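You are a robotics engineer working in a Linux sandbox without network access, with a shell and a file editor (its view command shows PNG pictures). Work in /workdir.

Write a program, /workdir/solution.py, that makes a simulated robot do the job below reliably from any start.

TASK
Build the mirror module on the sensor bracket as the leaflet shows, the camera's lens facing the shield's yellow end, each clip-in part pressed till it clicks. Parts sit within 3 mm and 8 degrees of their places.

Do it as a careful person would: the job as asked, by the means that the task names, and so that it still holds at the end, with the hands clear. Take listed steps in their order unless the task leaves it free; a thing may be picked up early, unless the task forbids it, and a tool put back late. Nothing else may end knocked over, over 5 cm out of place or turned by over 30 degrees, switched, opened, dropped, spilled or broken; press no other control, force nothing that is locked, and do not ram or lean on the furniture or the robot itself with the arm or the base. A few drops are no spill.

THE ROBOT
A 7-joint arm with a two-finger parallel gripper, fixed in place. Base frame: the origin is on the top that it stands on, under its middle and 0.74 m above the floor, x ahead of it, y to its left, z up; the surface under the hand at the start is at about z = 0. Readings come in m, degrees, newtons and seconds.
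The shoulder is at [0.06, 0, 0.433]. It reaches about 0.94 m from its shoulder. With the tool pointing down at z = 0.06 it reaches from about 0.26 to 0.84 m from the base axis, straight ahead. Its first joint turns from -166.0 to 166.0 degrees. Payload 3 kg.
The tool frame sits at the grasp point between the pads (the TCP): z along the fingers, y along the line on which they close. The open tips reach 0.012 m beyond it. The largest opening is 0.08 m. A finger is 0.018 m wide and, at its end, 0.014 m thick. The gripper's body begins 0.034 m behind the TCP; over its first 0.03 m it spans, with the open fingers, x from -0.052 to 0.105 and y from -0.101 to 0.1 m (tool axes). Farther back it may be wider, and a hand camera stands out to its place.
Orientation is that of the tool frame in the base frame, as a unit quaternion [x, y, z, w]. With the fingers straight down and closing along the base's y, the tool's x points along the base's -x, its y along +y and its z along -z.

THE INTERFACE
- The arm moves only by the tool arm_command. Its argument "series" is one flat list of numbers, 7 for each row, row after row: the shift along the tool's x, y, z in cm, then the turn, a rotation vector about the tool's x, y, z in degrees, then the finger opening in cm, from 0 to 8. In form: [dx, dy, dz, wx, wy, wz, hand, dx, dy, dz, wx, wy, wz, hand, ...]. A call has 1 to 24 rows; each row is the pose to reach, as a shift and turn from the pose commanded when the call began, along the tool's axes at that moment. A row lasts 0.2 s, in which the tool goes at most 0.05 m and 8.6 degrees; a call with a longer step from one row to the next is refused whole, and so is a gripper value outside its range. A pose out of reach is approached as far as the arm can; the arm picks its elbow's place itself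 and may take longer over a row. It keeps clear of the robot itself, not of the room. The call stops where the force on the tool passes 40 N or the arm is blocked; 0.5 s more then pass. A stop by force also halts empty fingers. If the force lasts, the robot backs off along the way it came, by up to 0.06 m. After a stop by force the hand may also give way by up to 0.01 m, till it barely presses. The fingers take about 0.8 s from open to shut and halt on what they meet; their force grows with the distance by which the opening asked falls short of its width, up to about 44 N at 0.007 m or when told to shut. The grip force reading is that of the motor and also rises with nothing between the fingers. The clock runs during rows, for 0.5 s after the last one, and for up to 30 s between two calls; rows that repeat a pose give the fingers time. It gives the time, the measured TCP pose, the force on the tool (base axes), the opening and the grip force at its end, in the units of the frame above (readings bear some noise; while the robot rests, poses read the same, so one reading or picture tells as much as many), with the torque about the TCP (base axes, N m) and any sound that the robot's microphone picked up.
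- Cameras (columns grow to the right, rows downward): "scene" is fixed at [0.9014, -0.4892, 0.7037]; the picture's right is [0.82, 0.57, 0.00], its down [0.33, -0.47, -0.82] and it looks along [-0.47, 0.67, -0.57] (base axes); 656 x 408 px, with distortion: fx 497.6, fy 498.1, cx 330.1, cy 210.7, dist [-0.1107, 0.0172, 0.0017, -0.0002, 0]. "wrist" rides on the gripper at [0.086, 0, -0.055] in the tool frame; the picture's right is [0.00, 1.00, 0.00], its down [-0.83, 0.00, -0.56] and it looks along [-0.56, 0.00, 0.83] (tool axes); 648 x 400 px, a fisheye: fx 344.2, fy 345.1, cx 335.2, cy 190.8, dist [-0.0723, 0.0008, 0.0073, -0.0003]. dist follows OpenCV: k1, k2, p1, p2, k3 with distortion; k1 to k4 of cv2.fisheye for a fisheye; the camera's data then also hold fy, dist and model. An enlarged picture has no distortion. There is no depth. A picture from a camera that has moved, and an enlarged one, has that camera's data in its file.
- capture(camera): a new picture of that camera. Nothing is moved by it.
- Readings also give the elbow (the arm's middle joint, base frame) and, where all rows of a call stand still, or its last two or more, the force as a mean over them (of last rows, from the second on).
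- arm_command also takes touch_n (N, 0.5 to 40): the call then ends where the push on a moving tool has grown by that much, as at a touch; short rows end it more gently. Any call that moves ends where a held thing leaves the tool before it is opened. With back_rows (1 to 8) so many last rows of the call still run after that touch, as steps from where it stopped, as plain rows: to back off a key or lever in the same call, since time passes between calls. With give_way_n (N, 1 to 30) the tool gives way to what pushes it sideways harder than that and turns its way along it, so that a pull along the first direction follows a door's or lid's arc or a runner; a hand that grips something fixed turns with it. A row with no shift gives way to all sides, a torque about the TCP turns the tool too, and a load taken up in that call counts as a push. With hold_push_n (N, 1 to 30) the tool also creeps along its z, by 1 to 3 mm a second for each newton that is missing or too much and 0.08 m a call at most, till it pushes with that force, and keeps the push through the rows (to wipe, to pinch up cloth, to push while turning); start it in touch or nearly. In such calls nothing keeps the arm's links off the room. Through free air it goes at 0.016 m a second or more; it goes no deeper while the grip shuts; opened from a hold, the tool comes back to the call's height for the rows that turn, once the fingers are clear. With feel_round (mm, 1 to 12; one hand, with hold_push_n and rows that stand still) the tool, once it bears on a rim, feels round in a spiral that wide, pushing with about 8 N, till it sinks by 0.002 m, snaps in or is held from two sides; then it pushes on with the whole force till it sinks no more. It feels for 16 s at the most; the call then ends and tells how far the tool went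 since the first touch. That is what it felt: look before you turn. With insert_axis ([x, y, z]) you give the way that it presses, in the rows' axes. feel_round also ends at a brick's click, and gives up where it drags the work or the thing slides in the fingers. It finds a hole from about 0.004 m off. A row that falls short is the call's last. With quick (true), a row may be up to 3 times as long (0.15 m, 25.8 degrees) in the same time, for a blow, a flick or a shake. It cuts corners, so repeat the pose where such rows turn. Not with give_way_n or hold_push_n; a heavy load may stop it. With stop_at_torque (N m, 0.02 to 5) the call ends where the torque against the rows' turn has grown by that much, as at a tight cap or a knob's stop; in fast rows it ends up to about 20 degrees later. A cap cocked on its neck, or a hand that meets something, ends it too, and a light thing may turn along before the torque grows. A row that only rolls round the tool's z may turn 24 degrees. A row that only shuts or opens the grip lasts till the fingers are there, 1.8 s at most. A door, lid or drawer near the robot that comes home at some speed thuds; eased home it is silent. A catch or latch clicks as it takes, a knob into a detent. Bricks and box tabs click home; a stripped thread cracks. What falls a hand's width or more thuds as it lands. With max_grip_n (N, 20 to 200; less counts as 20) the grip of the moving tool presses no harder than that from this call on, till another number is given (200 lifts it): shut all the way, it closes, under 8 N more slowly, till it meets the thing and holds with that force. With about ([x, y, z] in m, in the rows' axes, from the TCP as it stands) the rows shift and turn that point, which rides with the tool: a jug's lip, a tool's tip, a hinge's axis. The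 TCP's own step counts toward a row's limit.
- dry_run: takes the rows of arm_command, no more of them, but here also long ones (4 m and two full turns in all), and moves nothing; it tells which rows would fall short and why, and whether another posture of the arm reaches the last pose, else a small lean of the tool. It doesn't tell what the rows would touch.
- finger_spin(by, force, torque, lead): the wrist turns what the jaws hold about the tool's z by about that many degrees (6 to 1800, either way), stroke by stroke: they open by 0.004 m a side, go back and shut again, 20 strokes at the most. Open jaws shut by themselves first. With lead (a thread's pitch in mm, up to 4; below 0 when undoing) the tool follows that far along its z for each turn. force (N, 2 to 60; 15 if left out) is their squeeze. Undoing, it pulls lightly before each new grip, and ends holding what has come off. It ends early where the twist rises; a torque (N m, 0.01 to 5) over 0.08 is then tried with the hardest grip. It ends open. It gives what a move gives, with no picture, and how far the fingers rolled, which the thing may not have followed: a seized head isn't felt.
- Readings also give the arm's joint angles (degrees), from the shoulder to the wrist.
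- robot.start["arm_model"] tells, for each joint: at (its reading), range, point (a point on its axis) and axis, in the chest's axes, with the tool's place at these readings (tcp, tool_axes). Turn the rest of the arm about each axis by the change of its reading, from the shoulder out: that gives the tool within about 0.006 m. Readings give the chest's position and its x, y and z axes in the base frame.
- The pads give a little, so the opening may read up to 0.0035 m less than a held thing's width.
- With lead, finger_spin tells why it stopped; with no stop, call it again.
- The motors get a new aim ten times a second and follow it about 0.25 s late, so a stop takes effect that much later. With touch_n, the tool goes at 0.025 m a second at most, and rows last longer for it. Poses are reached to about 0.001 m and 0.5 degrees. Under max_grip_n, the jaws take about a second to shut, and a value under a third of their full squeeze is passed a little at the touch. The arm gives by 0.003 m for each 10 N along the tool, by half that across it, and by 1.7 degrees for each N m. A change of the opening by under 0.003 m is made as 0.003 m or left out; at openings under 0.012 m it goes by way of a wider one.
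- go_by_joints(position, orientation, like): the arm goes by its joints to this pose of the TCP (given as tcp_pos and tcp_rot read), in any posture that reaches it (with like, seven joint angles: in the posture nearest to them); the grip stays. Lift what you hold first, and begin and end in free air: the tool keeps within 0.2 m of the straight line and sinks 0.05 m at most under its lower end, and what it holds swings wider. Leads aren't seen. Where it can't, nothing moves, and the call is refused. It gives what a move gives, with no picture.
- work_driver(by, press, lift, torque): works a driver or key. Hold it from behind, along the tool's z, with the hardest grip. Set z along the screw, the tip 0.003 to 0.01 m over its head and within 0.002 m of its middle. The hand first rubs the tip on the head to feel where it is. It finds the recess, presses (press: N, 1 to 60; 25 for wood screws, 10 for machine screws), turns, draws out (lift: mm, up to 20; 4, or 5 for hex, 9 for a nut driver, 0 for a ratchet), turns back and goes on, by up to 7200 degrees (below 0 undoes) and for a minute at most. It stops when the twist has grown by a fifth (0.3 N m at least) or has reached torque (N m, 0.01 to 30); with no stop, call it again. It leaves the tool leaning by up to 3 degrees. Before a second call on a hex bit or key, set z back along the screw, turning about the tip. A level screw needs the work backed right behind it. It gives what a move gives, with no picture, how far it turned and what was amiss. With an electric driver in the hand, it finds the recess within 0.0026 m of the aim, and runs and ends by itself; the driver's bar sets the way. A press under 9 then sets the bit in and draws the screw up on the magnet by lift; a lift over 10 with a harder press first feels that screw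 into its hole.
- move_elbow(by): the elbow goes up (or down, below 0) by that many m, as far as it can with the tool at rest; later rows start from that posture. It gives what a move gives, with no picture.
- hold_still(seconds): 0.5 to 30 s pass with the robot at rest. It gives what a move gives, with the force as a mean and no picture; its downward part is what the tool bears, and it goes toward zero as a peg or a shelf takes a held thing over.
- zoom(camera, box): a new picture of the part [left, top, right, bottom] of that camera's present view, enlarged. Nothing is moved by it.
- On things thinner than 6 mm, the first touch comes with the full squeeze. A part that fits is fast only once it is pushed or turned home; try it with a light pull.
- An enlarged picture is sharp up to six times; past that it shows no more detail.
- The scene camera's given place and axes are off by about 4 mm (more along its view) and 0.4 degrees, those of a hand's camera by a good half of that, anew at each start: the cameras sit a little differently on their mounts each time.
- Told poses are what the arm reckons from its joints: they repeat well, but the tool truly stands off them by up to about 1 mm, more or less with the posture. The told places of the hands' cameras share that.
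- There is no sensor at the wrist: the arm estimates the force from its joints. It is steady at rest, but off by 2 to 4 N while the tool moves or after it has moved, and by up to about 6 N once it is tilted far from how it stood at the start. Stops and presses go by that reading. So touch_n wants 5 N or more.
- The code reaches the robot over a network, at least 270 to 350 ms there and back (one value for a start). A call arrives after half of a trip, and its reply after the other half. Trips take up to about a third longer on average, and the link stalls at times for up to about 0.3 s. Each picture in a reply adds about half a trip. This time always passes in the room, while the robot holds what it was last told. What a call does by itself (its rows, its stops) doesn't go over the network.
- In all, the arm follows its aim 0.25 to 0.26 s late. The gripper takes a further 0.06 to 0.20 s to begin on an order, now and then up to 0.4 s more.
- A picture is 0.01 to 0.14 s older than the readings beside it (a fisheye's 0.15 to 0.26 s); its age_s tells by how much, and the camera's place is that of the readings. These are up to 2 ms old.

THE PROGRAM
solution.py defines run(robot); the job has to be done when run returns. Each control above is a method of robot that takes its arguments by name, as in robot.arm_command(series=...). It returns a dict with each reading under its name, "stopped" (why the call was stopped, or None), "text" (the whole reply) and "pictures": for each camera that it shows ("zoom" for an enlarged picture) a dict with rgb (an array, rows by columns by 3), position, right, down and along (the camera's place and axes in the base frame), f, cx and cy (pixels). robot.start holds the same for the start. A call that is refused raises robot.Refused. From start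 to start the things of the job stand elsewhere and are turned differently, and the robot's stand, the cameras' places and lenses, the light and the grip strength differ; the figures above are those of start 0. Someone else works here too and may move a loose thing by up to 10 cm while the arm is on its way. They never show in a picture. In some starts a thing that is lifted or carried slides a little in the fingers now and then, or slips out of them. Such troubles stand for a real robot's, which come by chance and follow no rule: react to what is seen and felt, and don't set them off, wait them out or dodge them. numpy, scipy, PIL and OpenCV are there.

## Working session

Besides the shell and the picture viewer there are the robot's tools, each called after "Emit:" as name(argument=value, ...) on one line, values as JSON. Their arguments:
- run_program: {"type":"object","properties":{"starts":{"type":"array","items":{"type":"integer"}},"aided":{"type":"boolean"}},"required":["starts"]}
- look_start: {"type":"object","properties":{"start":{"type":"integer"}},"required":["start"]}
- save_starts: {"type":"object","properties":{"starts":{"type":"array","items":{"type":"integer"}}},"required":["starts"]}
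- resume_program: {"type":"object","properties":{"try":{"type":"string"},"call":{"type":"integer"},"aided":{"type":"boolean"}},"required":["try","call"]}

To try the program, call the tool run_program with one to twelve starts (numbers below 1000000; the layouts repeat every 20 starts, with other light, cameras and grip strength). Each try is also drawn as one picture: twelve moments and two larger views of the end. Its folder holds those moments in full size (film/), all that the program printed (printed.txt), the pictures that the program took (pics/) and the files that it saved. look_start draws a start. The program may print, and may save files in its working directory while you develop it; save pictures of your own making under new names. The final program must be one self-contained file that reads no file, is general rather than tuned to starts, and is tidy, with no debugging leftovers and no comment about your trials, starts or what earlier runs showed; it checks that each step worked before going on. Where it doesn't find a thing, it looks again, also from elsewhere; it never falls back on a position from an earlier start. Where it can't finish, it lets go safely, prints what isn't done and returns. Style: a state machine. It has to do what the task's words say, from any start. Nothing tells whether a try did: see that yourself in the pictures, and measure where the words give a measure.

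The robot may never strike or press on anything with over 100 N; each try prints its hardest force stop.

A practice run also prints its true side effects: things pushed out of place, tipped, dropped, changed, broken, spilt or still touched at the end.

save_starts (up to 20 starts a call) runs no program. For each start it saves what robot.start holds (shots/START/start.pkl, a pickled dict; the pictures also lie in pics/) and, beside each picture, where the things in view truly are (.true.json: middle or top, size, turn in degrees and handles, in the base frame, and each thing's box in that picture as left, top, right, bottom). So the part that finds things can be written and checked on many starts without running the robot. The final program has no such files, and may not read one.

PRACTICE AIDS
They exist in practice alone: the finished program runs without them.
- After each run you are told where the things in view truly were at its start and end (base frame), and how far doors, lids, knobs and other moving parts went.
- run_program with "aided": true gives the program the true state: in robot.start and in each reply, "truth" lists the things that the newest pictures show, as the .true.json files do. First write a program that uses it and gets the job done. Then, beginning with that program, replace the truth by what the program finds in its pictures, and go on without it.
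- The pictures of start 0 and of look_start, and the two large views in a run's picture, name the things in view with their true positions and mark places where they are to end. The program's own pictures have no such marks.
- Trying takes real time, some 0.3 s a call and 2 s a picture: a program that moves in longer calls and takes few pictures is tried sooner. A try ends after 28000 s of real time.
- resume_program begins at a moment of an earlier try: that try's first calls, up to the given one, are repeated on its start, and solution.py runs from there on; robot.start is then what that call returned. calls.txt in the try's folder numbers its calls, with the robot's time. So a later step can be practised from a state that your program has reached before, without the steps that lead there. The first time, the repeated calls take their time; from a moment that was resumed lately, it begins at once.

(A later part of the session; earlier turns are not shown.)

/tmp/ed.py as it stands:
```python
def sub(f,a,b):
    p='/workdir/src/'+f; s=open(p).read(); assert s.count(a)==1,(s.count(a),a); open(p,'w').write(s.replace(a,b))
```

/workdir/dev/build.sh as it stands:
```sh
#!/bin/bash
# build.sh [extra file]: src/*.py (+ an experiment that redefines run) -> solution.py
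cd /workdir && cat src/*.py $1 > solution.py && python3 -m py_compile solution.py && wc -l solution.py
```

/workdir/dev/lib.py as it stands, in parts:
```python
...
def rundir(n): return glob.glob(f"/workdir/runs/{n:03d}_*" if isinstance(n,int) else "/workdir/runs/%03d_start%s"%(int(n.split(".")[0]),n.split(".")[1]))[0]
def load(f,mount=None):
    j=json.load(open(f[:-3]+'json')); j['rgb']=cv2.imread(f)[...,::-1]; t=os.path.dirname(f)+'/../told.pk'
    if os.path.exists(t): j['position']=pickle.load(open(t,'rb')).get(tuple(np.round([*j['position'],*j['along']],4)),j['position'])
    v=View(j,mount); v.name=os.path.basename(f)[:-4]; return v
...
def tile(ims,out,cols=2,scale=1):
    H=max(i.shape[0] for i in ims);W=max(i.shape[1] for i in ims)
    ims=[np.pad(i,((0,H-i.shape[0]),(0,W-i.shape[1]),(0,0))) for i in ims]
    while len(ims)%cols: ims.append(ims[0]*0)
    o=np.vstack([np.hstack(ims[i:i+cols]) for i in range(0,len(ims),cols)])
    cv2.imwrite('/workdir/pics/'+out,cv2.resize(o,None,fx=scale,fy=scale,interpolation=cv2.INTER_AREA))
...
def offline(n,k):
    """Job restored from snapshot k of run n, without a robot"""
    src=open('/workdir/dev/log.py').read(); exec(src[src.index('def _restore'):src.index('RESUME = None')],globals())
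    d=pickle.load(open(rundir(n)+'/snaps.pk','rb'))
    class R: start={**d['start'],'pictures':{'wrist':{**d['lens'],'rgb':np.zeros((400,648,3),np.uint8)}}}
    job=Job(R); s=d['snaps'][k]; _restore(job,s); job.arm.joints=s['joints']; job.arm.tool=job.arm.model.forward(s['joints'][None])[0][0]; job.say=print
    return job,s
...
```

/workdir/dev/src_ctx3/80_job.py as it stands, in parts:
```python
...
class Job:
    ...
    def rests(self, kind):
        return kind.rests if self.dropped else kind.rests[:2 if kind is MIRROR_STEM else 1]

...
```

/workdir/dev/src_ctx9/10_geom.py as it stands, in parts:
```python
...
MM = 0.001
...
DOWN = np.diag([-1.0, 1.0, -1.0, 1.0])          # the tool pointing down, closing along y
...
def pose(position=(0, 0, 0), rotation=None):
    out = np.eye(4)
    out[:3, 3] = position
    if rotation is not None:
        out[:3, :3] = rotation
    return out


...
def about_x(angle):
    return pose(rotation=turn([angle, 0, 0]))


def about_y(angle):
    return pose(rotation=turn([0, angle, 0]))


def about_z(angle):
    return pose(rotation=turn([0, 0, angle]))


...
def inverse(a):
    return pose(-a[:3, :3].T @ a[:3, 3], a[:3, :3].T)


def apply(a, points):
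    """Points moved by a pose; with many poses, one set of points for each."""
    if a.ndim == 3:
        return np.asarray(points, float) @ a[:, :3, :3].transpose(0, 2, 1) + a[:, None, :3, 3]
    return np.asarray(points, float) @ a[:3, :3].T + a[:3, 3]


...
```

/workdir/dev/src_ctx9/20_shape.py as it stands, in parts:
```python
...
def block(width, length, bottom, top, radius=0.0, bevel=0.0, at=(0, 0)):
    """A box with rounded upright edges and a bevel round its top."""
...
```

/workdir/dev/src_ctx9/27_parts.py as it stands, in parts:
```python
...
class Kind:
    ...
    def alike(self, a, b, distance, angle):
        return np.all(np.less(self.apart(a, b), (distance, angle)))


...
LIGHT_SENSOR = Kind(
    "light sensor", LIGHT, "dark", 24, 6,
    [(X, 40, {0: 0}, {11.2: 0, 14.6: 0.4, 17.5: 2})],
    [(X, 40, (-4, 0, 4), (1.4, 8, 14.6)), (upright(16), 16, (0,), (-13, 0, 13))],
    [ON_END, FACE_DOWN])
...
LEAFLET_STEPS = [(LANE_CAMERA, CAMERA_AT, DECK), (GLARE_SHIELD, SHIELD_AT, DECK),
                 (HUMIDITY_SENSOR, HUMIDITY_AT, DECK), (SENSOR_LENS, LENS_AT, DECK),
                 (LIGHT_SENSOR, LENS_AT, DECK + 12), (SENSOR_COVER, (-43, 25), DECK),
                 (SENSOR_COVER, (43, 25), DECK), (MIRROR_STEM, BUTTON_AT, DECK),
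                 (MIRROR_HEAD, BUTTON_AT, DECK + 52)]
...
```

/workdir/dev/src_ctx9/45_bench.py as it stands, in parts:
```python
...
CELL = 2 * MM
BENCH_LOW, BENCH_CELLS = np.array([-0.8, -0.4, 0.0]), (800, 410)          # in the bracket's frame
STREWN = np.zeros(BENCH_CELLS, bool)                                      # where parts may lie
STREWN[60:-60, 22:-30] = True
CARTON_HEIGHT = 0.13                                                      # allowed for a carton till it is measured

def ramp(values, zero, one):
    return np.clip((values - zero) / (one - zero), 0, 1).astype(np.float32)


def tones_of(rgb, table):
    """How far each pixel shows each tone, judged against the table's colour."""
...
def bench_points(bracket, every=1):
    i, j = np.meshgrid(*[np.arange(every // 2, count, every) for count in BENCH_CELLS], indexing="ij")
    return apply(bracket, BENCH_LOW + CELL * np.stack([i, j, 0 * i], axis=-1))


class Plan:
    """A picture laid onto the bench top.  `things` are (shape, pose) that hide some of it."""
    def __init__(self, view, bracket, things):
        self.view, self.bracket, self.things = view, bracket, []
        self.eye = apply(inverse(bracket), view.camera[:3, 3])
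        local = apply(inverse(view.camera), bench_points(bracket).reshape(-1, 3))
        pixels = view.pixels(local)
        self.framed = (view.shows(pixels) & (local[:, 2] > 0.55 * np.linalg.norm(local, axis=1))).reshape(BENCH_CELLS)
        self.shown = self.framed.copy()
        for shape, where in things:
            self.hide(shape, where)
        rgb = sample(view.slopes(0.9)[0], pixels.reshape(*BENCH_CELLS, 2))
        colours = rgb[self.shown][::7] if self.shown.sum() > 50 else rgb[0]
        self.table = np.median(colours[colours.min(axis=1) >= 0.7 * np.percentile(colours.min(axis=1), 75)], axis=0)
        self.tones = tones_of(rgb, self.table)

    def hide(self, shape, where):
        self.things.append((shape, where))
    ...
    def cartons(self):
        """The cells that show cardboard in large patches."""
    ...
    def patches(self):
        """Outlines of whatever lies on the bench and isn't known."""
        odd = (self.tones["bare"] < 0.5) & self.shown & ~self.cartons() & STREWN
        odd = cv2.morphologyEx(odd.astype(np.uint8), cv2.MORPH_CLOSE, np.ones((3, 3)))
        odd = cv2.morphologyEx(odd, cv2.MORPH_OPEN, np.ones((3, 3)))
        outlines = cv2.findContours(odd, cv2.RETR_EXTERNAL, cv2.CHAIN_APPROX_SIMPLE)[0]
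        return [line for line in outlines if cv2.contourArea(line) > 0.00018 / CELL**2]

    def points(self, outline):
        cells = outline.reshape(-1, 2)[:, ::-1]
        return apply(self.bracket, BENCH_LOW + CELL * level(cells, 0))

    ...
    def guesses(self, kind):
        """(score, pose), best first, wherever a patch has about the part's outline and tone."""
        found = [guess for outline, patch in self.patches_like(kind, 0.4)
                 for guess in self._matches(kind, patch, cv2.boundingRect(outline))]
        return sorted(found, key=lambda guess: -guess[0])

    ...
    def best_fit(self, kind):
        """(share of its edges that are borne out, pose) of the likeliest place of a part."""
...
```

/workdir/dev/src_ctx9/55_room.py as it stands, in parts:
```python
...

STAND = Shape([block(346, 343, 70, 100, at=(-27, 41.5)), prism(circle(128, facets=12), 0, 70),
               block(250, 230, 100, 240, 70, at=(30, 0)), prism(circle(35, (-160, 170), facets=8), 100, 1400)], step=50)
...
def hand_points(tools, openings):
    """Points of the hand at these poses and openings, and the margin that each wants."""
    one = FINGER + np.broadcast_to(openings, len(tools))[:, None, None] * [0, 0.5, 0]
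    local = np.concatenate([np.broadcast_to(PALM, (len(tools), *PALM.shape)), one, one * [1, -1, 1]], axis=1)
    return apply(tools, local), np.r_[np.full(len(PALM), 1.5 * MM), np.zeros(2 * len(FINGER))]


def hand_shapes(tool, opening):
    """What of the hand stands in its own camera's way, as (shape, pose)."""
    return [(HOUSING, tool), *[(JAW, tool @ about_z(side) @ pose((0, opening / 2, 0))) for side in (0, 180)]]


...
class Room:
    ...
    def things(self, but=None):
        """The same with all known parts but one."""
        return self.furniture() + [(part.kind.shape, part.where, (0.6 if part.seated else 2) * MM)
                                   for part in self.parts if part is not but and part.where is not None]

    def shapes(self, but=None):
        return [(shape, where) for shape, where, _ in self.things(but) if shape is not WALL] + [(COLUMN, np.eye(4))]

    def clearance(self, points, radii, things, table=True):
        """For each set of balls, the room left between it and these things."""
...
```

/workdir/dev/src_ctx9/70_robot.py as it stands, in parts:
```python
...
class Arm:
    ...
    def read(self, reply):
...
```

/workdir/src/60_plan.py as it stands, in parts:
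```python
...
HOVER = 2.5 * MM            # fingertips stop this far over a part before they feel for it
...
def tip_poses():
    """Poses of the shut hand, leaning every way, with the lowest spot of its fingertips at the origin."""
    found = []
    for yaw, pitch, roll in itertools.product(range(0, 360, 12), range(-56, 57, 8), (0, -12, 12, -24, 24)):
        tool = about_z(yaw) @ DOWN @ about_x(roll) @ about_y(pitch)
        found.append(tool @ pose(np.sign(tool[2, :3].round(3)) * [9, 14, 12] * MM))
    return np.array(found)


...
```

```bash
cd /workdir; python3 - <<'E'
exec(open('/tmp/ed.py').read())
sub('45_bench.py','''        local = apply(inverse(view.camera), bench_points(bracket).reshape(-1, 3))
''','''        points = bench_points(bracket)
        local = apply(inverse(view.camera), points.reshape(-1, 3))
''')
sub('45_bench.py','''        self.tones = tones_of(rgb, self.table)

''','''        self.tones = tones_of(rgb, self.table * self.shade(rgb, points)[..., None])

    def shade(self, rgb, points):
        """The share of the light that reaches each cell: it is dim under the edge of the robot's stand."""
        light = np.mean(rgb / np.maximum(self.table, 1), axis=-1, dtype=np.float32)
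        weights = np.float32(self.shown & (light > 0.35))
        total, weight = (cv2.GaussianBlur(image, (0, 0), 7) + 0.001 for image in (light * weights, weights))
        beyond = np.max(np.abs(points - PLATE_AT * MM)[..., :2] - PLATE * MM / 2, axis=-1)
        return 1 - ramp(beyond, 0.05, 0.02) * np.maximum(1 - total / weight, 0) * SHADE

''')
sub('45_bench.py','''CARTON_HEIGHT = 0.13 ''','''SHADE = 1  #dbg
PLATE, PLATE_AT = np.array([346, 343]), np.array([-27, 41.5, 0])          # of the robot's stand, in the base frame
CARTON_HEIGHT = 0.13 ''')
sub('55_room.py','''block(346, 343, 70, 100, at=(-27, 41.5))''','''block(*PLATE, 70, 100, at=PLATE_AT[:2])''')
E
cat > dev/t49.py <<'E'
# guesses and fits near the stand, with and without the shade
exec(open('/workdir/dev/lib.py').read())
job,s=offline("37.93",9); P=np.array([0.112,0.106,0.008]); ims=[]
for name in "173_wrist 183_wrist 187_wrist 323_wrist 329_wrist 350_wrist 379_wrist 533_wrist 189_zoom 226_zoom 538_zoom 591_zoom".split():
    v=load(rundir("37.93")+f'/pics/{name}.png',job.eyes.mount); row=[]
    tool=v.camera@inverse(job.eyes.place@job.eyes.mount)
    for SHADE in (0,1):
        plan=Plan(v,job.room.bracket,job.room.shapes()+hand_shapes(tool,0.049))
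        g=[(round(float(a),2),round(np.linalg.norm(w[:2,3]-P[:2])*1000)) for a,w in plan.guesses(LIGHT_SENSOR) if np.linalg.norm(w[:2,3]-P[:2])<0.1][:2]
        row.append(g)
        if 'zoom' in name: sh,w=plan.best_fit(LIGHT_SENSOR); row.append((round(float(sh),2),w is not None and round(np.linalg.norm(w[:2,3]-P[:2])*1000)))
        c=((apply(inverse(job.room.bracket),P)-BENCH_LOW)[:2]/CELL).astype(int); win=np.s_[c[0]-50:c[0]+50,max(c[1]-50,0):c[1]+50]
        im=np.stack([plan.tones['dark'],plan.tones['bare'],plan.tones['grey']],-1)*plan.shown[...,None]
        ims.append(cv2.resize(np.uint8(im[win]*255),None,fx=2,fy=2))
    print(name,row)
tile(ims,'shade.png',8)
E
OMP_NUM_THREADS=1 python3 dev/t49.py
```

```text
173_wrist [[], []]
183_wrist [[], []]
187_wrist [[(0.47, 75)], []]
323_wrist [[], []]
329_wrist [[(0.47, 64)], []]
350_wrist [[(0.46, 77)], []]
379_wrist [[(0.45, 61)], []]
533_wrist [[(0.44, 78)], [(0.48, 5)]]
189_zoom [[(0.5, 75)], (0.06, 72), [], (0.0, False)]
226_zoom [[(0.44, 71)], (0.08, 76), [], (0.0, False)]
538_zoom [[(0.42, 68)], (0.08, 71), [], (0.0, False)]
591_zoom [[], (0.0, False), [], (0.0, False)]
```

View /workdir/pics/shade.png

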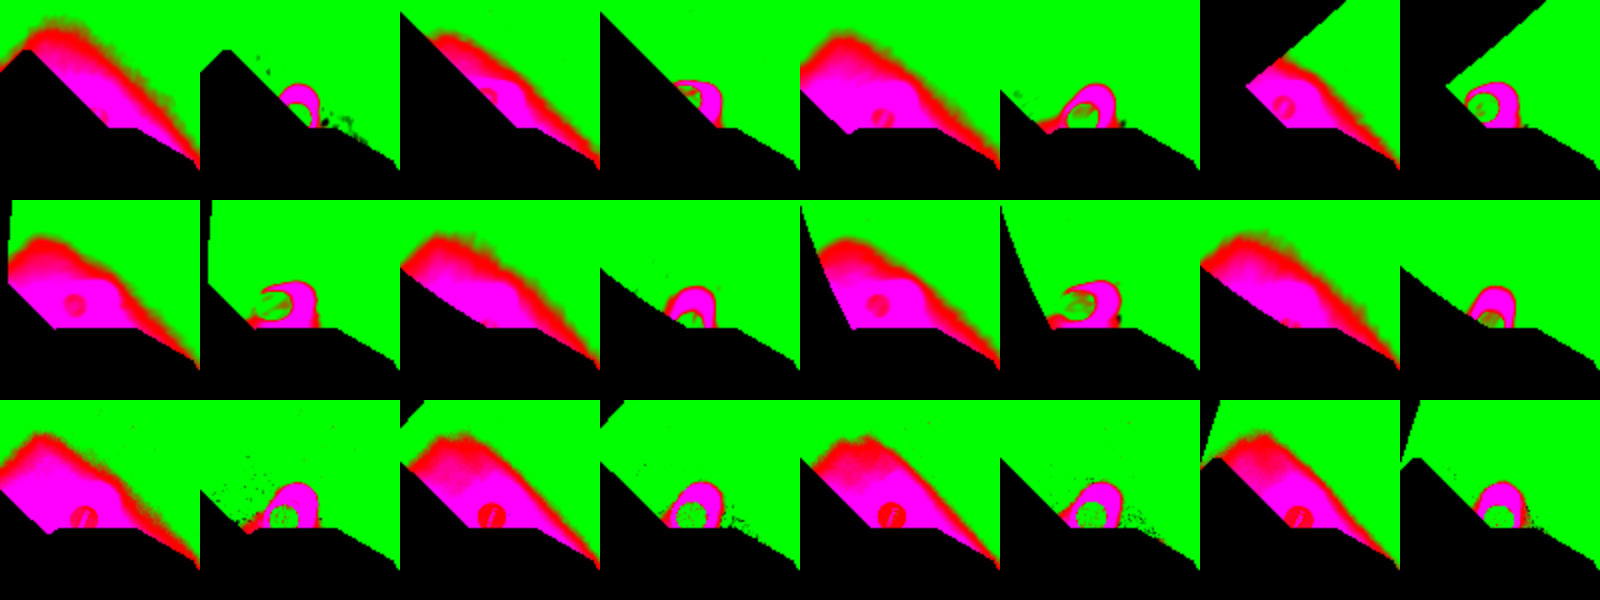

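```bash
cd /workdir; python3 - <<'E'
exec(open('/tmp/ed.py').read())
sub('45_bench.py','''        odd = (self.tones["bare"] < 0.5) & self.shown & ~self.cartons() & STREWN
''','''        bare = (self.tones["bare"] > 0.5) & self.shown
        islands = cv2.connectedComponents(bare.astype(np.uint8), connectivity=4)[1]
        bare &= np.bincount(islands.ravel())[islands] > 0.001 / CELL**2 * SHADE         # a small one is a part's label
        odd = ~bare & self.shown & ~self.cartons() & STREWN
''')
E
OMP_NUM_THREADS=1 python3 dev/t49.py
cat > dev/t50.py <<'E'
# regression: guess scores and fits of all parts in the survey pictures, without and with the shade
exec(open('/workdir/dev/lib.py').read())
runs=pickle.load(open('/workdir/dev/layruns.pk','rb')); tot=Counter()
for lay in sorted(runs)[int(sys.argv[1])::2]:
    job,s=offline(runs[lay],0); parts=[(p.kind,p.where) for p in job.parts]
    for p in job.parts: p.where=None
    for f in sorted(glob.glob(rundir(runs[lay])+'/pics/*.png')):
        n=int(os.path.basename(f).split('_')[0])
        if 'scene' in f or n>s['call'] or n<16: continue
        v=load(f,job.eyes.mount); tool=v.camera@inverse(job.eyes.place@job.eyes.mount); res=[]
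        for SHADE in (0,1):
            plan=Plan(v,job.room.bracket,job.room.shapes()+hand_shapes(tool,0.08)); r={}; false=0
            for kind in {k for k,_ in parts}:
                G=plan.guesses(kind)
                false+=len({tuple(np.rint(w[:2,3]/0.06)) for a,w in G if all(np.linalg.norm(w[:2,3]-q[:2,3])>k.radius+0.03 for k,q in parts)})
                for i,(k,q) in enumerate(parts):
                    if k is kind: r[i]=max([float(a) for a,w in G if kind.alike(w,q,0.012,25)],default=0)
            res.append(r); tot['false',SHADE]+=false; tot['found',SHADE]+=sum(x>0 for x in r.values())
        for i in res[0]:
            if abs(res[0][i]-res[1][i])>0.05: print(lay,v.name,parts[i][0].name,parts[i][1][:2,3],f'{res[0][i]:.2f} > {res[1][i]:.2f}',flush=True)
print(tot)
E
(OMP_NUM_THREADS=1 python3 dev/t50.py 0 > /tmp/a0.txt 2>&1 &  OMP_NUM_THREADS=1 python3 dev/t50.py 1 > /tmp/a1.txt 2>&1; wait); cat /tmp/a0.txt /tmp/a1.txt
```

```text
173_wrist [[], [(0.49, 2)]]
183_wrist [[], [(0.48, 3)]]
187_wrist [[(0.47, 75)], [(0.61, 6)]]
323_wrist [[], [(0.64, 3)]]
329_wrist [[(0.47, 64)], []]
350_wrist [[(0.46, 77)], [(0.48, 7)]]
379_wrist [[(0.45, 61)], []]
533_wrist [[(0.44, 78)], [(0.55, 5)]]
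189_zoom [[(0.5, 75)], (0.06, 72), [(0.61, 4)], (0.83, 4)]
226_zoom [[(0.44, 71)], (0.08, 76), [(0.62, 3)], (0.85, 1)]
538_zoom [[(0.42, 68)], (0.08, 71), [(0.61, 2)], (0.82, 1)]
591_zoom [[], (0.0, False), [(0.54, 3)], (0.77, 1)]
0 019_zoom mirror stem [0.513 0.132] 0.41 > 0.00
0 037_zoom mirror head [0.674 0.348] 0.00 > 0.40
2 040_wrist sensor cover [0.227 0.014] 0.66 > 0.77
2 044_zoom sensor cover [0.227 0.014] 0.63 > 0.74
4 036_wrist sensor cover [0.223 0.11 ] 0.54 > 0.72
4 041_zoom sensor cover [0.223 0.11 ] 0.59 > 0.72
6 039_wrist sensor cover [0.164 0.242] 0.55 > 0.70
6 044_zoom sensor cover [0.164 0.242] 0.56 > 0.68
8 035_wrist sensor cover [0.207 0.195] 0.70 > 0.84
8 044_wrist sensor cover [0.207 0.195] 0.52 > 0.60
12 039_wrist sensor cover [ 0.187 -0.18 ] 0.77 > 0.82
16 038_wrist sensor cover [0.19  0.219] 0.68 > 0.77
16 041_zoom sensor cover [0.19  0.219] 0.75 > 0.85
16 046_wrist lane camera [0.263 0.131] 0.67 > 0.73
16 046_wrist sensor cover [0.19  0.219] 0.00 > 0.56
18 023_wrist mirror head [ 0.82  -0.339] 0.74 > 0.79
18 027_zoom sensor cover [ 0.318 -0.242] 0.45 > 0.00
18 029_zoom sensor cover [ 0.318 -0.242] 0.57 > 0.50
Counter({('false', 0): 382, ('false', 1): 290, ('found', 0): 253, ('found', 1): 253})
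1 023_wrist sensor cover [0.212 0.177] 0.56 > 0.72
1 029_zoom sensor cover [0.212 0.177] 0.61 > 0.83
1 033_zoom sensor cover [0.212 0.177] 0.00 > 0.42
1 034_zoom sensor cover [0.212 0.177] 0.65 > 0.86
3 030_zoom mirror head [0.722 0.357] 0.69 > 0.76
5 025_zoom mirror stem [0.573 0.415] 0.70 > 0.58
9 040_wrist sensor cover [0.167 0.215] 0.48 > 0.58
11 039_wrist sensor cover [0.066 0.281] 0.60 > 0.77
13 023_wrist light sensor [0.167 0.1  ] 0.58 > 0.89
13 028_zoom light sensor [0.167 0.1  ] 0.59 > 0.91
15 031_zoom mirror stem [-0.072 -0.161] 0.78 > 0.84
19 020_zoom lane camera [0.476 0.09 ] 0.65 > 0.58
Counter({('false', 0): 353, ('false', 1): 300, ('found', 1): 199, ('found', 0): 198})
```

```bash
cd /workdir; python3 - <<'E'
exec(open('/tmp/ed.py').read())
sub('45_bench.py','''        self.tones = tones_of(rgb, self.table * self.shade(rgb, points)[..., None])

    def shade(self, rgb, points):
''','''        self.light = self.lighting(rgb, points)
        self.tones = tones_of(rgb, self.table * self.light[..., None])

    def lighting(self, rgb, points):
''')
sub('45_bench.py','''        bare &= np.bincount(islands.ravel())[islands] > 0.001 / CELL**2 * SHADE         # a small one is a part's label
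        odd = ~bare & self.shown & ~self.cartons() & STREWN
''','''        labels = (np.bincount(islands.ravel())[islands] < 0.001 / CELL**2) & (self.light < 0.95)
        odd = (~bare | labels) & self.shown & ~self.cartons() & STREWN
''')
sub('45_bench.py','''        """Outlines of whatever lies on the bench and isn't known."""
''','''        """Outlines of whatever lies on the bench and isn't known.  In the shade a label looks like the bench."""
''')
E
(OMP_NUM_THREADS=1 python3 dev/t50.py 0 > /tmp/a0.txt 2>&1 &  OMP_NUM_THREADS=1 python3 dev/t50.py 1 > /tmp/a1.txt 2>&1; wait); cat /tmp/a0.txt /tmp/a1.txt;  OMP_NUM_THREADS=1 python3 dev/t49.py; sed -i '/^SHADE = 1/d; s/ \* SHADE$//' src/45_bench.py; grep -n SHADE src/*; sed -n 1,62p src/45_bench.py | tail -32
```

```text
2 040_wrist sensor cover [0.227 0.014] 0.66 > 0.77
2 044_zoom sensor cover [0.227 0.014] 0.63 > 0.74
4 036_wrist sensor cover [0.223 0.11 ] 0.54 > 0.72
4 041_zoom sensor cover [0.223 0.11 ] 0.59 > 0.72
6 039_wrist sensor cover [0.164 0.242] 0.55 > 0.70
6 044_zoom sensor cover [0.164 0.242] 0.56 > 0.68
8 035_wrist sensor cover [0.207 0.195] 0.70 > 0.84
8 044_wrist sensor cover [0.207 0.195] 0.52 > 0.60
12 039_wrist sensor cover [ 0.187 -0.18 ] 0.77 > 0.82
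16 038_wrist sensor cover [0.19  0.219] 0.68 > 0.77
16 041_zoom sensor cover [0.19  0.219] 0.75 > 0.85
16 046_wrist sensor cover [0.19  0.219] 0.00 > 0.56
Counter({('false', 0): 382, ('false', 1): 285, ('found', 1): 254, ('found', 0): 253})
1 023_wrist sensor cover [0.212 0.177] 0.56 > 0.72
1 029_zoom sensor cover [0.212 0.177] 0.61 > 0.83
1 033_zoom sensor cover [0.212 0.177] 0.00 > 0.42
1 034_zoom sensor cover [0.212 0.177] 0.65 > 0.86
9 040_wrist sensor cover [0.167 0.215] 0.48 > 0.58
11 039_wrist sensor cover [0.066 0.281] 0.60 > 0.77
13 023_wrist light sensor [0.167 0.1  ] 0.58 > 0.89
13 028_zoom light sensor [0.167 0.1  ] 0.59 > 0.91
15 031_zoom mirror stem [-0.072 -0.161] 0.78 > 0.84
Counter({('false', 0): 353, ('false', 1): 298, ('found', 1): 199, ('found', 0): 198})
173_wrist [[], [(0.49, 2)]]
183_wrist [[], [(0.48, 3)]]
187_wrist [[(0.47, 75)], [(0.61, 6)]]
323_wrist [[], [(0.64, 3)]]
329_wrist [[(0.47, 64)], []]
350_wrist [[(0.46, 77)], [(0.48, 7)]]
379_wrist [[(0.45, 61)], []]
533_wrist [[(0.44, 78)], [(0.55, 5)]]
189_zoom [[(0.5, 75)], (0.06, 72), [(0.61, 4)], (0.83, 4)]
226_zoom [[(0.44, 71)], (0.08, 76), [(0.62, 3)], (0.85, 1)]
538_zoom [[(0.42, 68)], (0.08, 71), [(0.61, 2)], (0.82, 1)]
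591_zoom [[], (0.0, False), [(0.54, 3)], (0.77, 1)]

def bench_points(bracket, every=1):
    i, j = np.meshgrid(*[np.arange(every // 2, count, every) for count in BENCH_CELLS], indexing="ij")
    return apply(bracket, BENCH_LOW + CELL * np.stack([i, j, 0 * i], axis=-1))


class Plan:
    """A picture laid onto the bench top.  `things` are (shape, pose) that hide some of it."""

    def __init__(self, view, bracket, things):
        self.view, self.bracket, self.things = view, bracket, []
        self.eye = apply(inverse(bracket), view.camera[:3, 3])
        points = bench_points(bracket)
        local = apply(inverse(view.camera), points.reshape(-1, 3))
        pixels = view.pixels(local)
        self.framed = (view.shows(pixels) & (local[:, 2] > 0.55 * np.linalg.norm(local, axis=1))).reshape(BENCH_CELLS)
        self.shown = self.framed.copy()
        for shape, where in things:
            self.hide(shape, where)
        rgb = sample(view.slopes(0.9)[0], pixels.reshape(*BENCH_CELLS, 2))
        colours = rgb[self.shown][::7] if self.shown.sum() > 50 else rgb[0]
        self.table = np.median(colours[colours.min(axis=1) >= 0.7 * np.percentile(colours.min(axis=1), 75)], axis=0)
        self.light = self.lighting(rgb, points)
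        self.tones = tones_of(rgb, self.table * self.light[..., None])

    def lighting(self, rgb, points):
        """The share of the light that reaches each cell: it is dim under the edge of the robot's stand."""
        light = np.mean(rgb / np.maximum(self.table, 1), axis=-1, dtype=np.float32)
        weights = np.float32(self.shown & (light > 0.35))
        total, weight = (cv2.GaussianBlur(image, (0, 0), 7) + 0.001 for image in (light * weights, weights))
        beyond = np.max(np.abs(points - PLATE_AT * MM)[..., :2] - PLATE * MM / 2, axis=-1)
        return 1 - ramp(beyond, 0.05, 0.02) * np.maximum(1 - total / weight, 0)
```

```bash
cd /workdir; cat > dev/t51.py <<'E'
exec(open('/workdir/dev/lib.py').read())
job,s=offline("37.93",8)
part=[p for p in job.parts if p.kind is LEAFLET_STEPS[job.step][0]][0]
job.room.floor=1.5*MM; room=job.room; P=job.planner
part.where=pose((0.112,0.106,0))@part.kind.rests[0]
others=room.things(but=part)
print(part.kind.shape.low,part.kind.shape.high)
T=[];I=[]
for yaw,pitch,roll in itertools.product(range(-36,37,6),range(56,69,2),(0,-6,6,-12,12)):
    tool=about_z(yaw)@DOWN@about_x(roll)@about_y(pitch); T.append(tool@pose(np.sign(tool[2,:3].round(3))*[9,14,12]*MM)); I.append((yaw,pitch,roll))
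T=np.array(T);I=np.array(I)
for off in (0.008,0.012,0.015,0.018):
    tools=pose((0.112+off,0.106,0.016+HOVER))@T
    pts,mg=hand_points(tools,0)
    c=room.clearance(pts,mg,others,False); z=(pts[...,2]-mg).min(axis=1)-room.floor; own=room.clearance(pts,mg,[(part.kind.shape,part.where,0)],False)
    both=np.minimum(c,z)
    print(off,[(I[k].tolist(),round(c[k]*1000,1),round(z[k]*1000,1),round(own[k]*1000,1)) for k in np.argsort(-both)[:5]])
E
OMP_NUM_THREADS=1 python3 dev/t51.py | sed 's/np.float64//g'; sed -n 1,79p src/25_models.py | grep -n -i -A3 "^LIGHT"
```

```text
[-0.02 -0.02  0.  ] [0.02  0.02  0.016]
0.008 [([6, 64, 12], (-1.6), (0.4), (2.5)), ([12, 64, 12], (-1.7), (0.4), (2.5)), ([18, 64, 12], (-2.0), (0.4), (2.5)), ([18, 66, 12], (-0.1), (-2.0), (2.5)), ([12, 66, 12], (0.3), (-2.0), (2.5))]
0.012 [([18, 64, 12], (0.8), (0.4), (2.5)), ([0, 64, 12], (1.6), (0.4), (2.5)), ([12, 64, 12], (1.5), (0.4), (2.5)), ([6, 64, 12], (2.1), (0.4), (2.5)), ([12, 62, 12], (-0.0), (2.9), (2.5))]
0.015 [([6, 62, 12], (1.8), (2.9), (2.5)), ([0, 62, 12], (1.6), (2.9), (2.5)), ([12, 62, 12], (1.4), (2.9), (2.5)), ([18, 64, 12], (1.8), (0.4), (2.5)), ([6, 64, 12], (4.9), (0.4), (2.5))]
0.018 [([6, 62, 12], (4.0), (2.9), (2.5)), ([12, 62, 12], (3.6), (2.9), (2.5)), ([0, 62, 12], (3.7), (2.9), (2.5)), ([18, 62, 12], (1.8), (2.9), (2.5)), ([0, 60, 12], (0.6), (5.3), (2.5))]
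72:LIGHT = Shape([puck(20, 16)], [label(circle(14), 16)], 1.0)
73-COVER = Shape([block(56, 130, 0, 36, 4.2, 3)],
74-              [label(oblong(32.1, 2.5, 0, (0, y)), 36) for y in range(-30, 31, 10)], 1.6)
75-HEAD = Shape([np.vstack([block(210, 56, 7, 26, 20, 1.7), level(oblong(196, 42, 13), 0)])],
```

```bash
cd /workdir; python3 - <<'E'
exec(open('/tmp/ed.py').read())
sub('60_plan.py','range(-56, 57, 8)','range(-64, 65, 8)')
sub('60_plan.py','''        found = []
        for share in shares:
            spot = apply(part.where, shape.middle + share * (shape.high - shape.middle) * np.eye(3)[length])
''','''        ways = np.eye(3)[:2] if part.kind.round else [part.where[:3, length]]
        found = []
        for share, way in itertools.product(shares, ways):
            spot = apply(part.where, shape.middle) + share * (shape.high - shape.middle)[length] * way
''')
E
sed -i '/^ims=\[\]/,$d' dev/t42.py; OMP_NUM_THREADS=1 python3 dev/t42.py; cat dev/resume.sh
```

```text
(0.112, 0.106) drag (np.float64(5.7), 65, array([0.07 , 0.121]), array([ 37.627,  40.375,   0.33 , 142.235,   8.16 ,  61.995,  13.126])) 5.1
(0.13, 0.1) drag (np.float64(5.7), 65, array([0.07 , 0.121]), array([ 28.663,  40.055,   0.411, 143.985,  11.463,  60.596,  12.699])) 4.3
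(0.14, 0.06) drag (np.float64(5.7), 65, array([0.099, 0.099]), array([ 29.156,  40.316,  -0.387, 142.548,  -0.85 ,  61.742,  13.075])) 4.5
(0.15, 0.0) drag (np.float64(4.5), 64, array([0.14, 0.  ]), array([  8.171,  39.921,   0.012, 145.222,  -4.036,  58.869,   0.412])) 4.9
(0.12, -0.1) drag (np.float64(5.8), 65, array([ 0.039, -0.01 ]), array([-21.585,  39.712,  -0.015, 146.24 , -16.726,  58.893, -11.415])) 4.5
(0.1, 0.16) drag None 3.7
(0.08, 0.17) drag None 3.4
#!/bin/bash
# resume.sh RUN SNAP [extra.py]: builds solution.py that starts from a snapshot; prints the call to resume from
cd /workdir; python3 - $1 $2 > /tmp/res.py <<'P'
import sys,glob,pickle,base64,zlib
a=sys.argv[1].split('.'); d=pickle.load(open(glob.glob(f'/workdir/runs/{int(a[0]):03d}_'+('start'+a[1] if a[1:] else '*'))[0]+'/snaps.pk','rb')); d['snap']=d.pop('snaps')[int(sys.argv[2])]
print('import zlib,base64\nRESUME=True\nRESUME_DATA=_pk.loads(zlib.decompress(base64.b64decode(%r)))'%base64.b64encode(zlib.compress(pickle.dumps(d))))
print('call',d['snap']['call'],'t',d['snap']['t'],file=sys.stderr)
P
cat src/*.py dev/log.py /tmp/res.py $3 > solution.py
```

```bash
cd /workdir; dev/build.sh dev/log.py; python3 -c "import ast;ast.parse(open('solution.py').read())"
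```

```text
2545 solution.py
```

Emit:
run_program(starts=[93,100,102,106,109,110,115,117])

```text
start 93: the program ran to its end; ended at 657 s after 324 calls; force stops 0; side effects: none; picture: runs/038_start93/film.png
truly, at the start (base frame, m): sensor lens middle [0.296, -0.019, 0.006], turned 170.0 degrees; glare shield middle [0.548, 0.359, 0.011], turned -113.0 degrees; lane camera middle [0.607, 0.275, 0.011], turned 115.0 degrees; light sensor middle [0.167, 0.1, 0.008], turned -151.0 degrees; humidity sensor middle [0.42, 0.012, 0.009], turned 78.0 degrees; sensor cover middle [0.693, 0.315, 0.018], turned -140.0 degrees; sensor cover middle [0.785, 0.397, 0.018], turned -10.0 degrees; mirror stem middle [0.324, 0.076, 0.012], turned 47.0 degrees; mirror head middle [0.364, -0.159, 0.013], turned 170.0 degrees
truly, at the end (base frame, m): sensor cover middle [0.568, 0.143, 0.04], turned -135.0 degrees; sensor cover middle [0.507, 0.083, 0.04], turned -135.0 degrees; mirror stem middle [0.469, 0.182, 0.053], turned -135.0 degrees; mirror head middle [0.469, 0.182, 0.087], turned -135.0 degrees; leaflet middle [0.762, 0.007, 0.133], turned -124.0 degrees
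The mirror module is built.
step 9

start 100: the program ran to its end; ended at 768 s after 363 calls; force stops 0; side effects: none; picture: runs/038_start100/film.png
truly, at the start (base frame, m): sensor lens middle [0.592, -0.004, 0.006], turned 158.0 degrees; glare shield middle [0.208, 0.146, 0.011], turned -179.0 degrees; lane camera middle [0.329, 0.084, 0.011], turned 33.0 degrees; light sensor middle [0.623, 0.239, 0.008], turned -10.0 degrees; humidity sensor middle [0.65, 0.139, 0.009], turned -119.0 degrees; sensor cover middle [0.198, 0.287, 0.018], turned -71.0 degrees; sensor cover middle [0.024, 0.38, 0.018], turned 3.0 degrees; mirror stem middle [0.542, 0.148, 0.012], turned 114.0 degrees; mirror head middle [0.675, 0.349, 0.013], turned -170.0 degrees; leaflet middle [0.442, 0.594, 0.133], turned -4.0 degrees
truly, at the end (base frame, m): sensor cover middle [0.397, 0.3, 0.04], turned 0.0 degrees; sensor cover middle [0.483, 0.3, 0.04], turned 0.0 degrees; mirror stem middle [0.44, 0.203, 0.053], turned 180.0 degrees; mirror head middle [0.44, 0.203, 0.087], turned -180.0 degrees; leaflet middle [0.442, 0.594, 0.133], turned -4.0 degrees
The mirror module is built.
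step 9

start 102: the program ran to its end; ended at 771 s after 375 calls; force stops 0; side effects: none; picture: runs/038_start102/film.png
truly, at the start (base frame, m): sensor lens middle [0.643, -0.516, 0.006], turned 90.0 degrees; glare shield middle [0.309, -0.169, 0.011], turned 13.0 degrees; lane camera middle [0.339, 0.099, 0.011], turned 9.0 degrees; light sensor middle [0.659, -0.139, 0.008], turned -48.0 degrees; humidity sensor middle [0.782, -0.104, 0.009], turned 46.0 degrees; sensor cover middle [0.225, 0.014, 0.018], turned -56.0 degrees; sensor cover middle [0.226, 0.267, 0.018], turned -66.0 degrees; mirror stem middle [0.582, -0.204, 0.012], turned -83.0 degrees; mirror head middle [0.598, -0.399, 0.013], turned 53.0 degrees; leaflet middle [0.638, 0.172, 0.133], turned -63.0 degrees
truly, at the end (base frame, m): sensor cover middle [0.483, -0.059, 0.04], turned -45.0 degrees; sensor cover middle [0.422, 0.002, 0.04], turned 135.0 degrees; mirror stem middle [0.384, -0.097, 0.053], turned -45.0 degrees; mirror head middle [0.384, -0.097, 0.087], turned 135.0 degrees; leaflet middle [0.638, 0.172, 0.133], turned -63.0 degrees
The mirror module is built.
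step 9

start 106: the program ran to its end; ended at 732 s after 338 calls; force stops 0; side effects: none; picture: runs/038_start106/film.png
truly, at the start (base frame, m): sensor lens middle [0.849, 0.133, 0.006], turned 36.0 degrees; glare shield middle [0.427, 0.084, 0.011], turned 53.0 degrees; lane camera middle [0.302, 0.021, 0.011], turned -68.0 degrees; light sensor middle [0.637, 0.009, 0.008], turned -26.0 degrees; humidity sensor middle [0.489, 0.079, 0.009], turned -106.0 degrees; sensor cover middle [0.163, 0.242, 0.018], turned 2.0 degrees; sensor cover middle [0.157, 0.444, 0.018], turned 30.0 degrees; mirror stem middle [0.635, 0.23, 0.012], turned 135.0 degrees; mirror head middle [0.83, 0.289, 0.013], turned -46.0 degrees; leaflet middle [0.492, 0.541, 0.133], turned 5.0 degrees
truly, at the end (base frame, m): sensor cover middle [0.397, 0.3, 0.04], turned 0.0 degrees; sensor cover middle [0.483, 0.3, 0.04], turned 0.0 degrees; mirror stem middle [0.44, 0.203, 0.053], turned 0.0 degrees; mirror head middle [0.44, 0.203, 0.088], turned 0.0 degrees; leaflet middle [0.492, 0.541, 0.133], turned 5.0 degrees
The mirror module is built.
step 9

start 109: the program ran to its end; ended at 688 s after 335 calls; force stops 0; side effects: none; picture: runs/038_start109/film.png
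truly, at the start (base frame, m): sensor lens middle [0.618, 0.268, 0.006], turned 50.0 degrees; glare shield middle [0.26, 0.305, 0.011], turned 84.0 degrees; lane camera middle [0.283, 0.211, 0.011], turned 25.0 degrees; light sensor middle [0.82, 0.262, 0.008], turned -7.0 degrees; humidity sensor middle [0.648, 0.133, 0.009], turned 89.0 degrees; sensor cover middle [0.167, 0.214, 0.018], turned -4.0 degrees; sensor cover middle [0.055, 0.361, 0.018], turned 79.0 degrees; mirror stem middle [0.776, 0.167, 0.012], turned 152.0 degrees; mirror head middle [0.783, 0.346, 0.013], turned -180.0 degrees; leaflet middle [0.462, 0.509, 0.133], turned -6.0 degrees
truly, at the end (base frame, m): sensor cover middle [0.483, 0.3, 0.04], turned 0.0 degrees; sensor cover middle [0.397, 0.3, 0.04], turned 0.0 degrees; mirror stem middle [0.44, 0.203, 0.053], turned 0.0 degrees; mirror head middle [0.44, 0.203, 0.087], turned 0.0 degrees; leaflet middle [0.462, 0.509, 0.133], turned -6.0 degrees
The mirror module is built.
step 9

start 110: the program ran to its end; ended at 709 s after 351 calls; force stops 0; side effects: none; picture: runs/038_start110/film.png
truly, at the start (base frame, m): sensor lens middle [0.287, 0.308, 0.006], turned -138.0 degrees; glare shield middle [0.266, 0.198, 0.011], turned 15.0 degrees; lane camera middle [0.381, 0.059, 0.011], turned 123.0 degrees; light sensor middle [0.526, 0.065, 0.008], turned -86.0 degrees; humidity sensor middle [0.634, 0.378, 0.009], turned -49.0 degrees; sensor cover middle [0.244, 0.076, 0.018], turned 33.0 degrees; sensor cover middle [0.028, 0.32, 0.018], turned 14.0 degrees; mirror stem middle [0.876, 0.171, 0.012], turned 175.0 degrees; mirror head middle [0.706, 0.171, 0.013], turned -53.0 degrees
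truly, at the end (base frame, m): sensor cover middle [0.397, 0.3, 0.04], turned 180.0 degrees; sensor cover middle [0.483, 0.3, 0.04], turned 0.0 degrees; mirror head middle [0.44, 0.203, 0.087], turned 0.0 degrees; leaflet middle [0.552, 0.584, 0.133], turned 12.0 degrees
The mirror module is built.
step 9

start 115: the program ran to its end; ended at 740 s after 331 calls; force stops 0; side effects: none; picture: runs/038_start115/film.png
truly, at the start (base frame, m): sensor lens middle [0.025, -0.393, 0.006], turned 136.0 degrees; glare shield middle [0.645, -0.342, 0.011], turned -11.0 degrees; lane camera middle [0.612, -0.158, 0.011], turned -166.0 degrees; light sensor middle [0.282, -0.069, 0.008], turned -87.0 degrees; humidity sensor middle [0.295, -0.009, 0.009], turned 107.0 degrees; sensor cover middle [0.699, -0.211, 0.018], turned -4.0 degrees; sensor cover middle [0.838, -0.279, 0.018], turned 170.0 degrees; mirror head middle [0.21, -0.295, 0.013], turned -38.0 degrees
truly, at the end (base frame, m): sensor cover middle [0.503, -0.3, 0.04], turned 0.0 degrees; sensor cover middle [0.417, -0.3, 0.04], turned -180.0 degrees; mirror stem middle [0.46, -0.203, 0.053], turned 0.0 degrees; mirror head middle [0.46, -0.203, 0.087], turned 0.0 degrees; leaflet middle [0.436, -0.523, 0.133], turned -180.0 degrees
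The mirror module is built.
step 9

start 117: the program ran to its end; ended at 681 s after 324 calls; force stops 0; side effects: none; picture: runs/038_start117/film.png
truly, at the start (base frame, m): sensor lens middle [0.504, 0.024, 0.006], turned 7.0 degrees; glare shield middle [0.396, 0.229, 0.011], turned -83.0 degrees; lane camera middle [0.65, 0.447, 0.011], turned -126.0 degrees; light sensor middle [0.339, 0.142, 0.008], turned -127.0 degrees; humidity sensor middle [0.424, 0.14, 0.009], turned -134.0 degrees; sensor cover middle [0.474, 0.377, 0.018], turned 32.0 degrees; sensor cover middle [0.758, 0.485, 0.018], turned -150.0 degrees; mirror stem middle [0.208, 0.107, 0.012], turned -76.0 degrees; mirror head middle [0.34, -0.083, 0.013], turned -125.0 degrees
truly, at the end (base frame, m): sensor cover middle [0.639, 0.214, 0.04], turned -135.0 degrees; sensor cover middle [0.578, 0.153, 0.04], turned 45.0 degrees; mirror head middle [0.54, 0.252, 0.087], turned -135.0 degrees; leaflet middle [0.889, 0.096, 0.133], turned -148.0 degrees
The mirror module is built.
step 9
```

```bash
cd /workdir; awk '$1>=235 && $1<=400' runs/038_start93/log.txt | grep -v -E "press \[|^ *[0-9]+ *$" | cut -c1-170 | head -50; for d in runs/038_*; do echo $d; grep -E "w 0 |drag|LOST|NO ROUTE|refused|stopped|out of" $d/log.txt | cut -c1-150; done
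```

```text
 236   in hand 0.88 [0.07 0.33 1.46] [-0.07 -0.18  0.27] snap 8
 236   seat 0.71 [-0.27 -0.29  0.18] [ 0.01 -0.    0.05]
 242   over [0.08 0.5  7.56] [-0.39  0.06 -0.12]
 258   seat 0.77 [-0.18 -0.21  0.1 ] [ 0.03 -0.05  0.02]
 258   check 0.92 [-0.06 -0.01  0.2 ] [ 0.01  0.07 -0.03]
 258 -- snap 9 call 132
 258 == sensor lens: cost 2.7 w 32 lean 12 > 12 seat True tilt 0 > 0
 263   look [0.74, 0.74] 0.74
 263     moved [-1.12  0.04  0.23] 0.0
 272   grasp off [ 0.56 -0.04  0.29] width 29.3
 281   in hand 0.82 [-0.5   0.27 -0.31] [-0.24  0.14 -0.14] snap 10
 281   seat 0.82 [-0.12 -0.03  0.19] [0.24 0.07 0.02]
 286   over [ 0.05  0.06 19.27] [0.16 0.01 0.12]
 296   seat 0.80 [ 0.14 -0.15  0.15] [0.15 0.04 0.04]
 296   check 0.75 [ 0.35 -0.64  0.32] [0.03 0.1  0.18]
 296 -- snap 11 call 152
 296 == light sensor: cost 9.3 w 40 lean 54 > 54 seat False tilt 0 > 0
 303   look [0.9, 0.9] 0.90
 303     moved [-1.44 -0.14  0.16] 0.0
 312   grasp off [-0.03  0.08  0.17] width 38.6
 324   in hand 0.99 [-1.63  0.27  0.95] [-0.21 -0.87  0.09] snap 12
 329   set down [1.19 1.34 0.56] [-0.7  1.7  3.2]
 333 -- snap 13 call 170
 333 == light sensor: cost 0.7 w 40 lean 0 > 0 seat True tilt 0 > 0
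 340   look [0.86, 0.86] 0.86
 340     moved [1.24 0.98 0.21] 0.0
 348   grasp off [-0.41  0.3  -0.19] width 38.6
 358   in hand 0.82 [0.26 0.29 4.23] [-0.09 -0.18  0.14] snap 14
 358   seat 0.73 [-0.24 -0.05  0.11] [ 0.17  0.05 -0.04]
 363   over [0.21 0.03 7.96] [-0.24 -0.09 -0.05]
 378   seat 0.79 [-0.14 -0.05  0.02] [0.19 0.13 0.  ]
 378   check 0.87 [0.09 0.12 0.54] [-0.38  0.2  -0.22]
 378 -- snap 15 call 193
 378 == sensor cover: cost 0.1 w 56 lean 0 > 0 seat True tilt 0 > 0
 386   look [0.95, 0.95, 0.15, 0.95, 0.15] 0.95
 386     moved [ 0.69 -0.02  0.22] 0.0
 395   grasp off [-0.57 -0.58 -0.48] width 55.4
runs/038_start100
 428 == sensor cover: cost 0.0 w 0 lean 0 > 0 seat False tilt 0 > 0
 449   drag touch [-0.2  -0.51 -2.24] [ 0.5 -0.5  3.8]
 458   drag end [ 0.29 -0.63 -2.  ] [-2.8 -2.7  8.4]
      [486] stopped: the held thing left the tool; the commanded pose is now the measured one
 486    NO ROUTE snap 17
 486   LOST at [0.27 0.4  0.11] the held thing left the tool; the commanded pose is now the measured one
runs/038_start102
 180 == humidity sensor: cost 1.1 w 0 lean 32 > 32 seat False tilt 0 > 0
 204   drag touch [ 0.35 -0.26 -2.41] [0.1 1.1 3.2]
 217   drag end [ 0.94 -0.31 -2.45] [ 2.3 -2.1  5.8]
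      [285] stopped: the held thing left the tool; the commanded pose is now the measured one
 285    NO ROUTE snap 8
 285   LOST at [ 0.46 -0.11  0.11] the held thing left the tool; the commanded pose is now the measured one
      [535] stopped in row 2: the held thing left the tool; the commanded pose is now the measured one
 535   LOST at [ 0.4  -0.38  0.07] stopped in row 2: the held thing left the tool; the commanded pose is now the measured one
runs/038_start106
      [108] stopped: the held thing left the tool; the commanded pose is now the measured one
 108    NO ROUTE snap 1
 108   LOST at [0.36 0.1  0.09] the held thing left the tool; the commanded pose is now the measured one
 622 == mirror head: cost 0.6 w 0 lean 24 > 24 seat False tilt 0 > 0
 647   drag touch [ 0.29  0.48 -2.17] [0.8 2.2 4.6]
 671   drag end [-0.84  0.71 -1.72] [1.  0.3 4.7]
runs/038_start109
      [111] stopped in row 5: the held thing left the tool; the commanded pose is now the measured one
 111   LOST at [0.28 0.21 0.09] stopped in row 5: the held thing left the tool; the commanded pose is now the measured one
 414 == sensor cover: cost 0.8 w 0 lean 24 > 24 seat False tilt 0 > 0
 438   drag touch [ 0.29  0.81 -2.18] [ 0.2 -2.3  5. ]
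 455   drag end [ 0.42  1.05 -2.22] [-0.7 -2.7  5.1]
runs/038_start110
      [169] stopped in row 3: the held thing left the tool; the commanded pose is now the measured one
 169   LOST at [0.4  0.33 0.07] stopped in row 3: the held thing left the tool; the commanded pose is now the measured one
 446 == sensor cover: cost 0.4 w 0 lean 16 > 16 seat False tilt 0 > 0
 468   drag touch [ 0.28 -0.59 -1.68] [ 2.2 -2.   3.8]
 480   drag end [ 0.78 -0.86 -1.92] [ 0.1 -3.7  6.2]
runs/038_start115
 394 == sensor cover: cost 0.6 w 0 lean 24 > 24 seat False tilt 0 > 0
 418   drag touch [ 0.45 -0.62 -2.52] [-0.4  1.1  3.5]
 442   drag end [-0.2  -0.55 -2.82] [0.5 0.7 6.6]
 530 == mirror stem: cost 2.5 w 0 lean 46 > 46 seat False tilt 93 > 93
 555   drag touch [ 0.01  0.02 -9.38] [-1.6  1.1  4. ]
 580   drag end [ 0.56 -0.34 -9.43] [1.4 1.9 6.7]
runs/038_start117
 363 == sensor cover: cost 1.4 w 0 lean 32 > 32 seat False tilt 0 > 0
 390   drag touch [ 0.04  0.53 -2.74] [-1.8  1.3  2.9]
 414   drag end [-0.64  0.27 -2.95] [-3.4  0.8  7. ]
runs/038_start93
      [87] stopped in row 8: the held thing left the tool; the commanded pose is now the measured one
  87   LOST at [0.61 0.28 0.09] stopped in row 8: the held thing left the tool; the commanded pose is now the measured one
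```

```bash
cd /workdir; dev/resume.sh 37.93 8
```

```text
call 124 t 244.6
```

Emit:
resume_program(try="037_start93", call=128)

```text
start 93: the program ran to its end; ended at 1149 s after 406 calls; force stops 0; side effects: none; picture: runs/039_start93/film.png
truly, at the start (base frame, m): sensor lens middle [0.296, -0.019, 0.006], turned 170.0 degrees; glare shield middle [0.548, 0.359, 0.011], turned -113.0 degrees; lane camera middle [0.607, 0.275, 0.011], turned 115.0 degrees; light sensor middle [0.167, 0.1, 0.008], turned -151.0 degrees; humidity sensor middle [0.42, 0.012, 0.009], turned 78.0 degrees; sensor cover middle [0.693, 0.315, 0.018], turned -140.0 degrees; sensor cover middle [0.785, 0.397, 0.018], turned -10.0 degrees; mirror stem middle [0.324, 0.076, 0.012], turned 47.0 degrees; mirror head middle [0.364, -0.159, 0.013], turned 170.0 degrees
truly, at the end (base frame, m): sensor cover middle [0.507, 0.083, 0.04], turned -135.0 degrees; sensor cover middle [0.568, 0.143, 0.04], turned -135.0 degrees; mirror stem middle [0.469, 0.182, 0.053], turned 45.0 degrees; mirror head middle [0.469, 0.182, 0.087], turned -135.0 degrees; leaflet middle [0.762, 0.007, 0.133], turned -124.0 degrees
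The mirror module is built.
step 9
```

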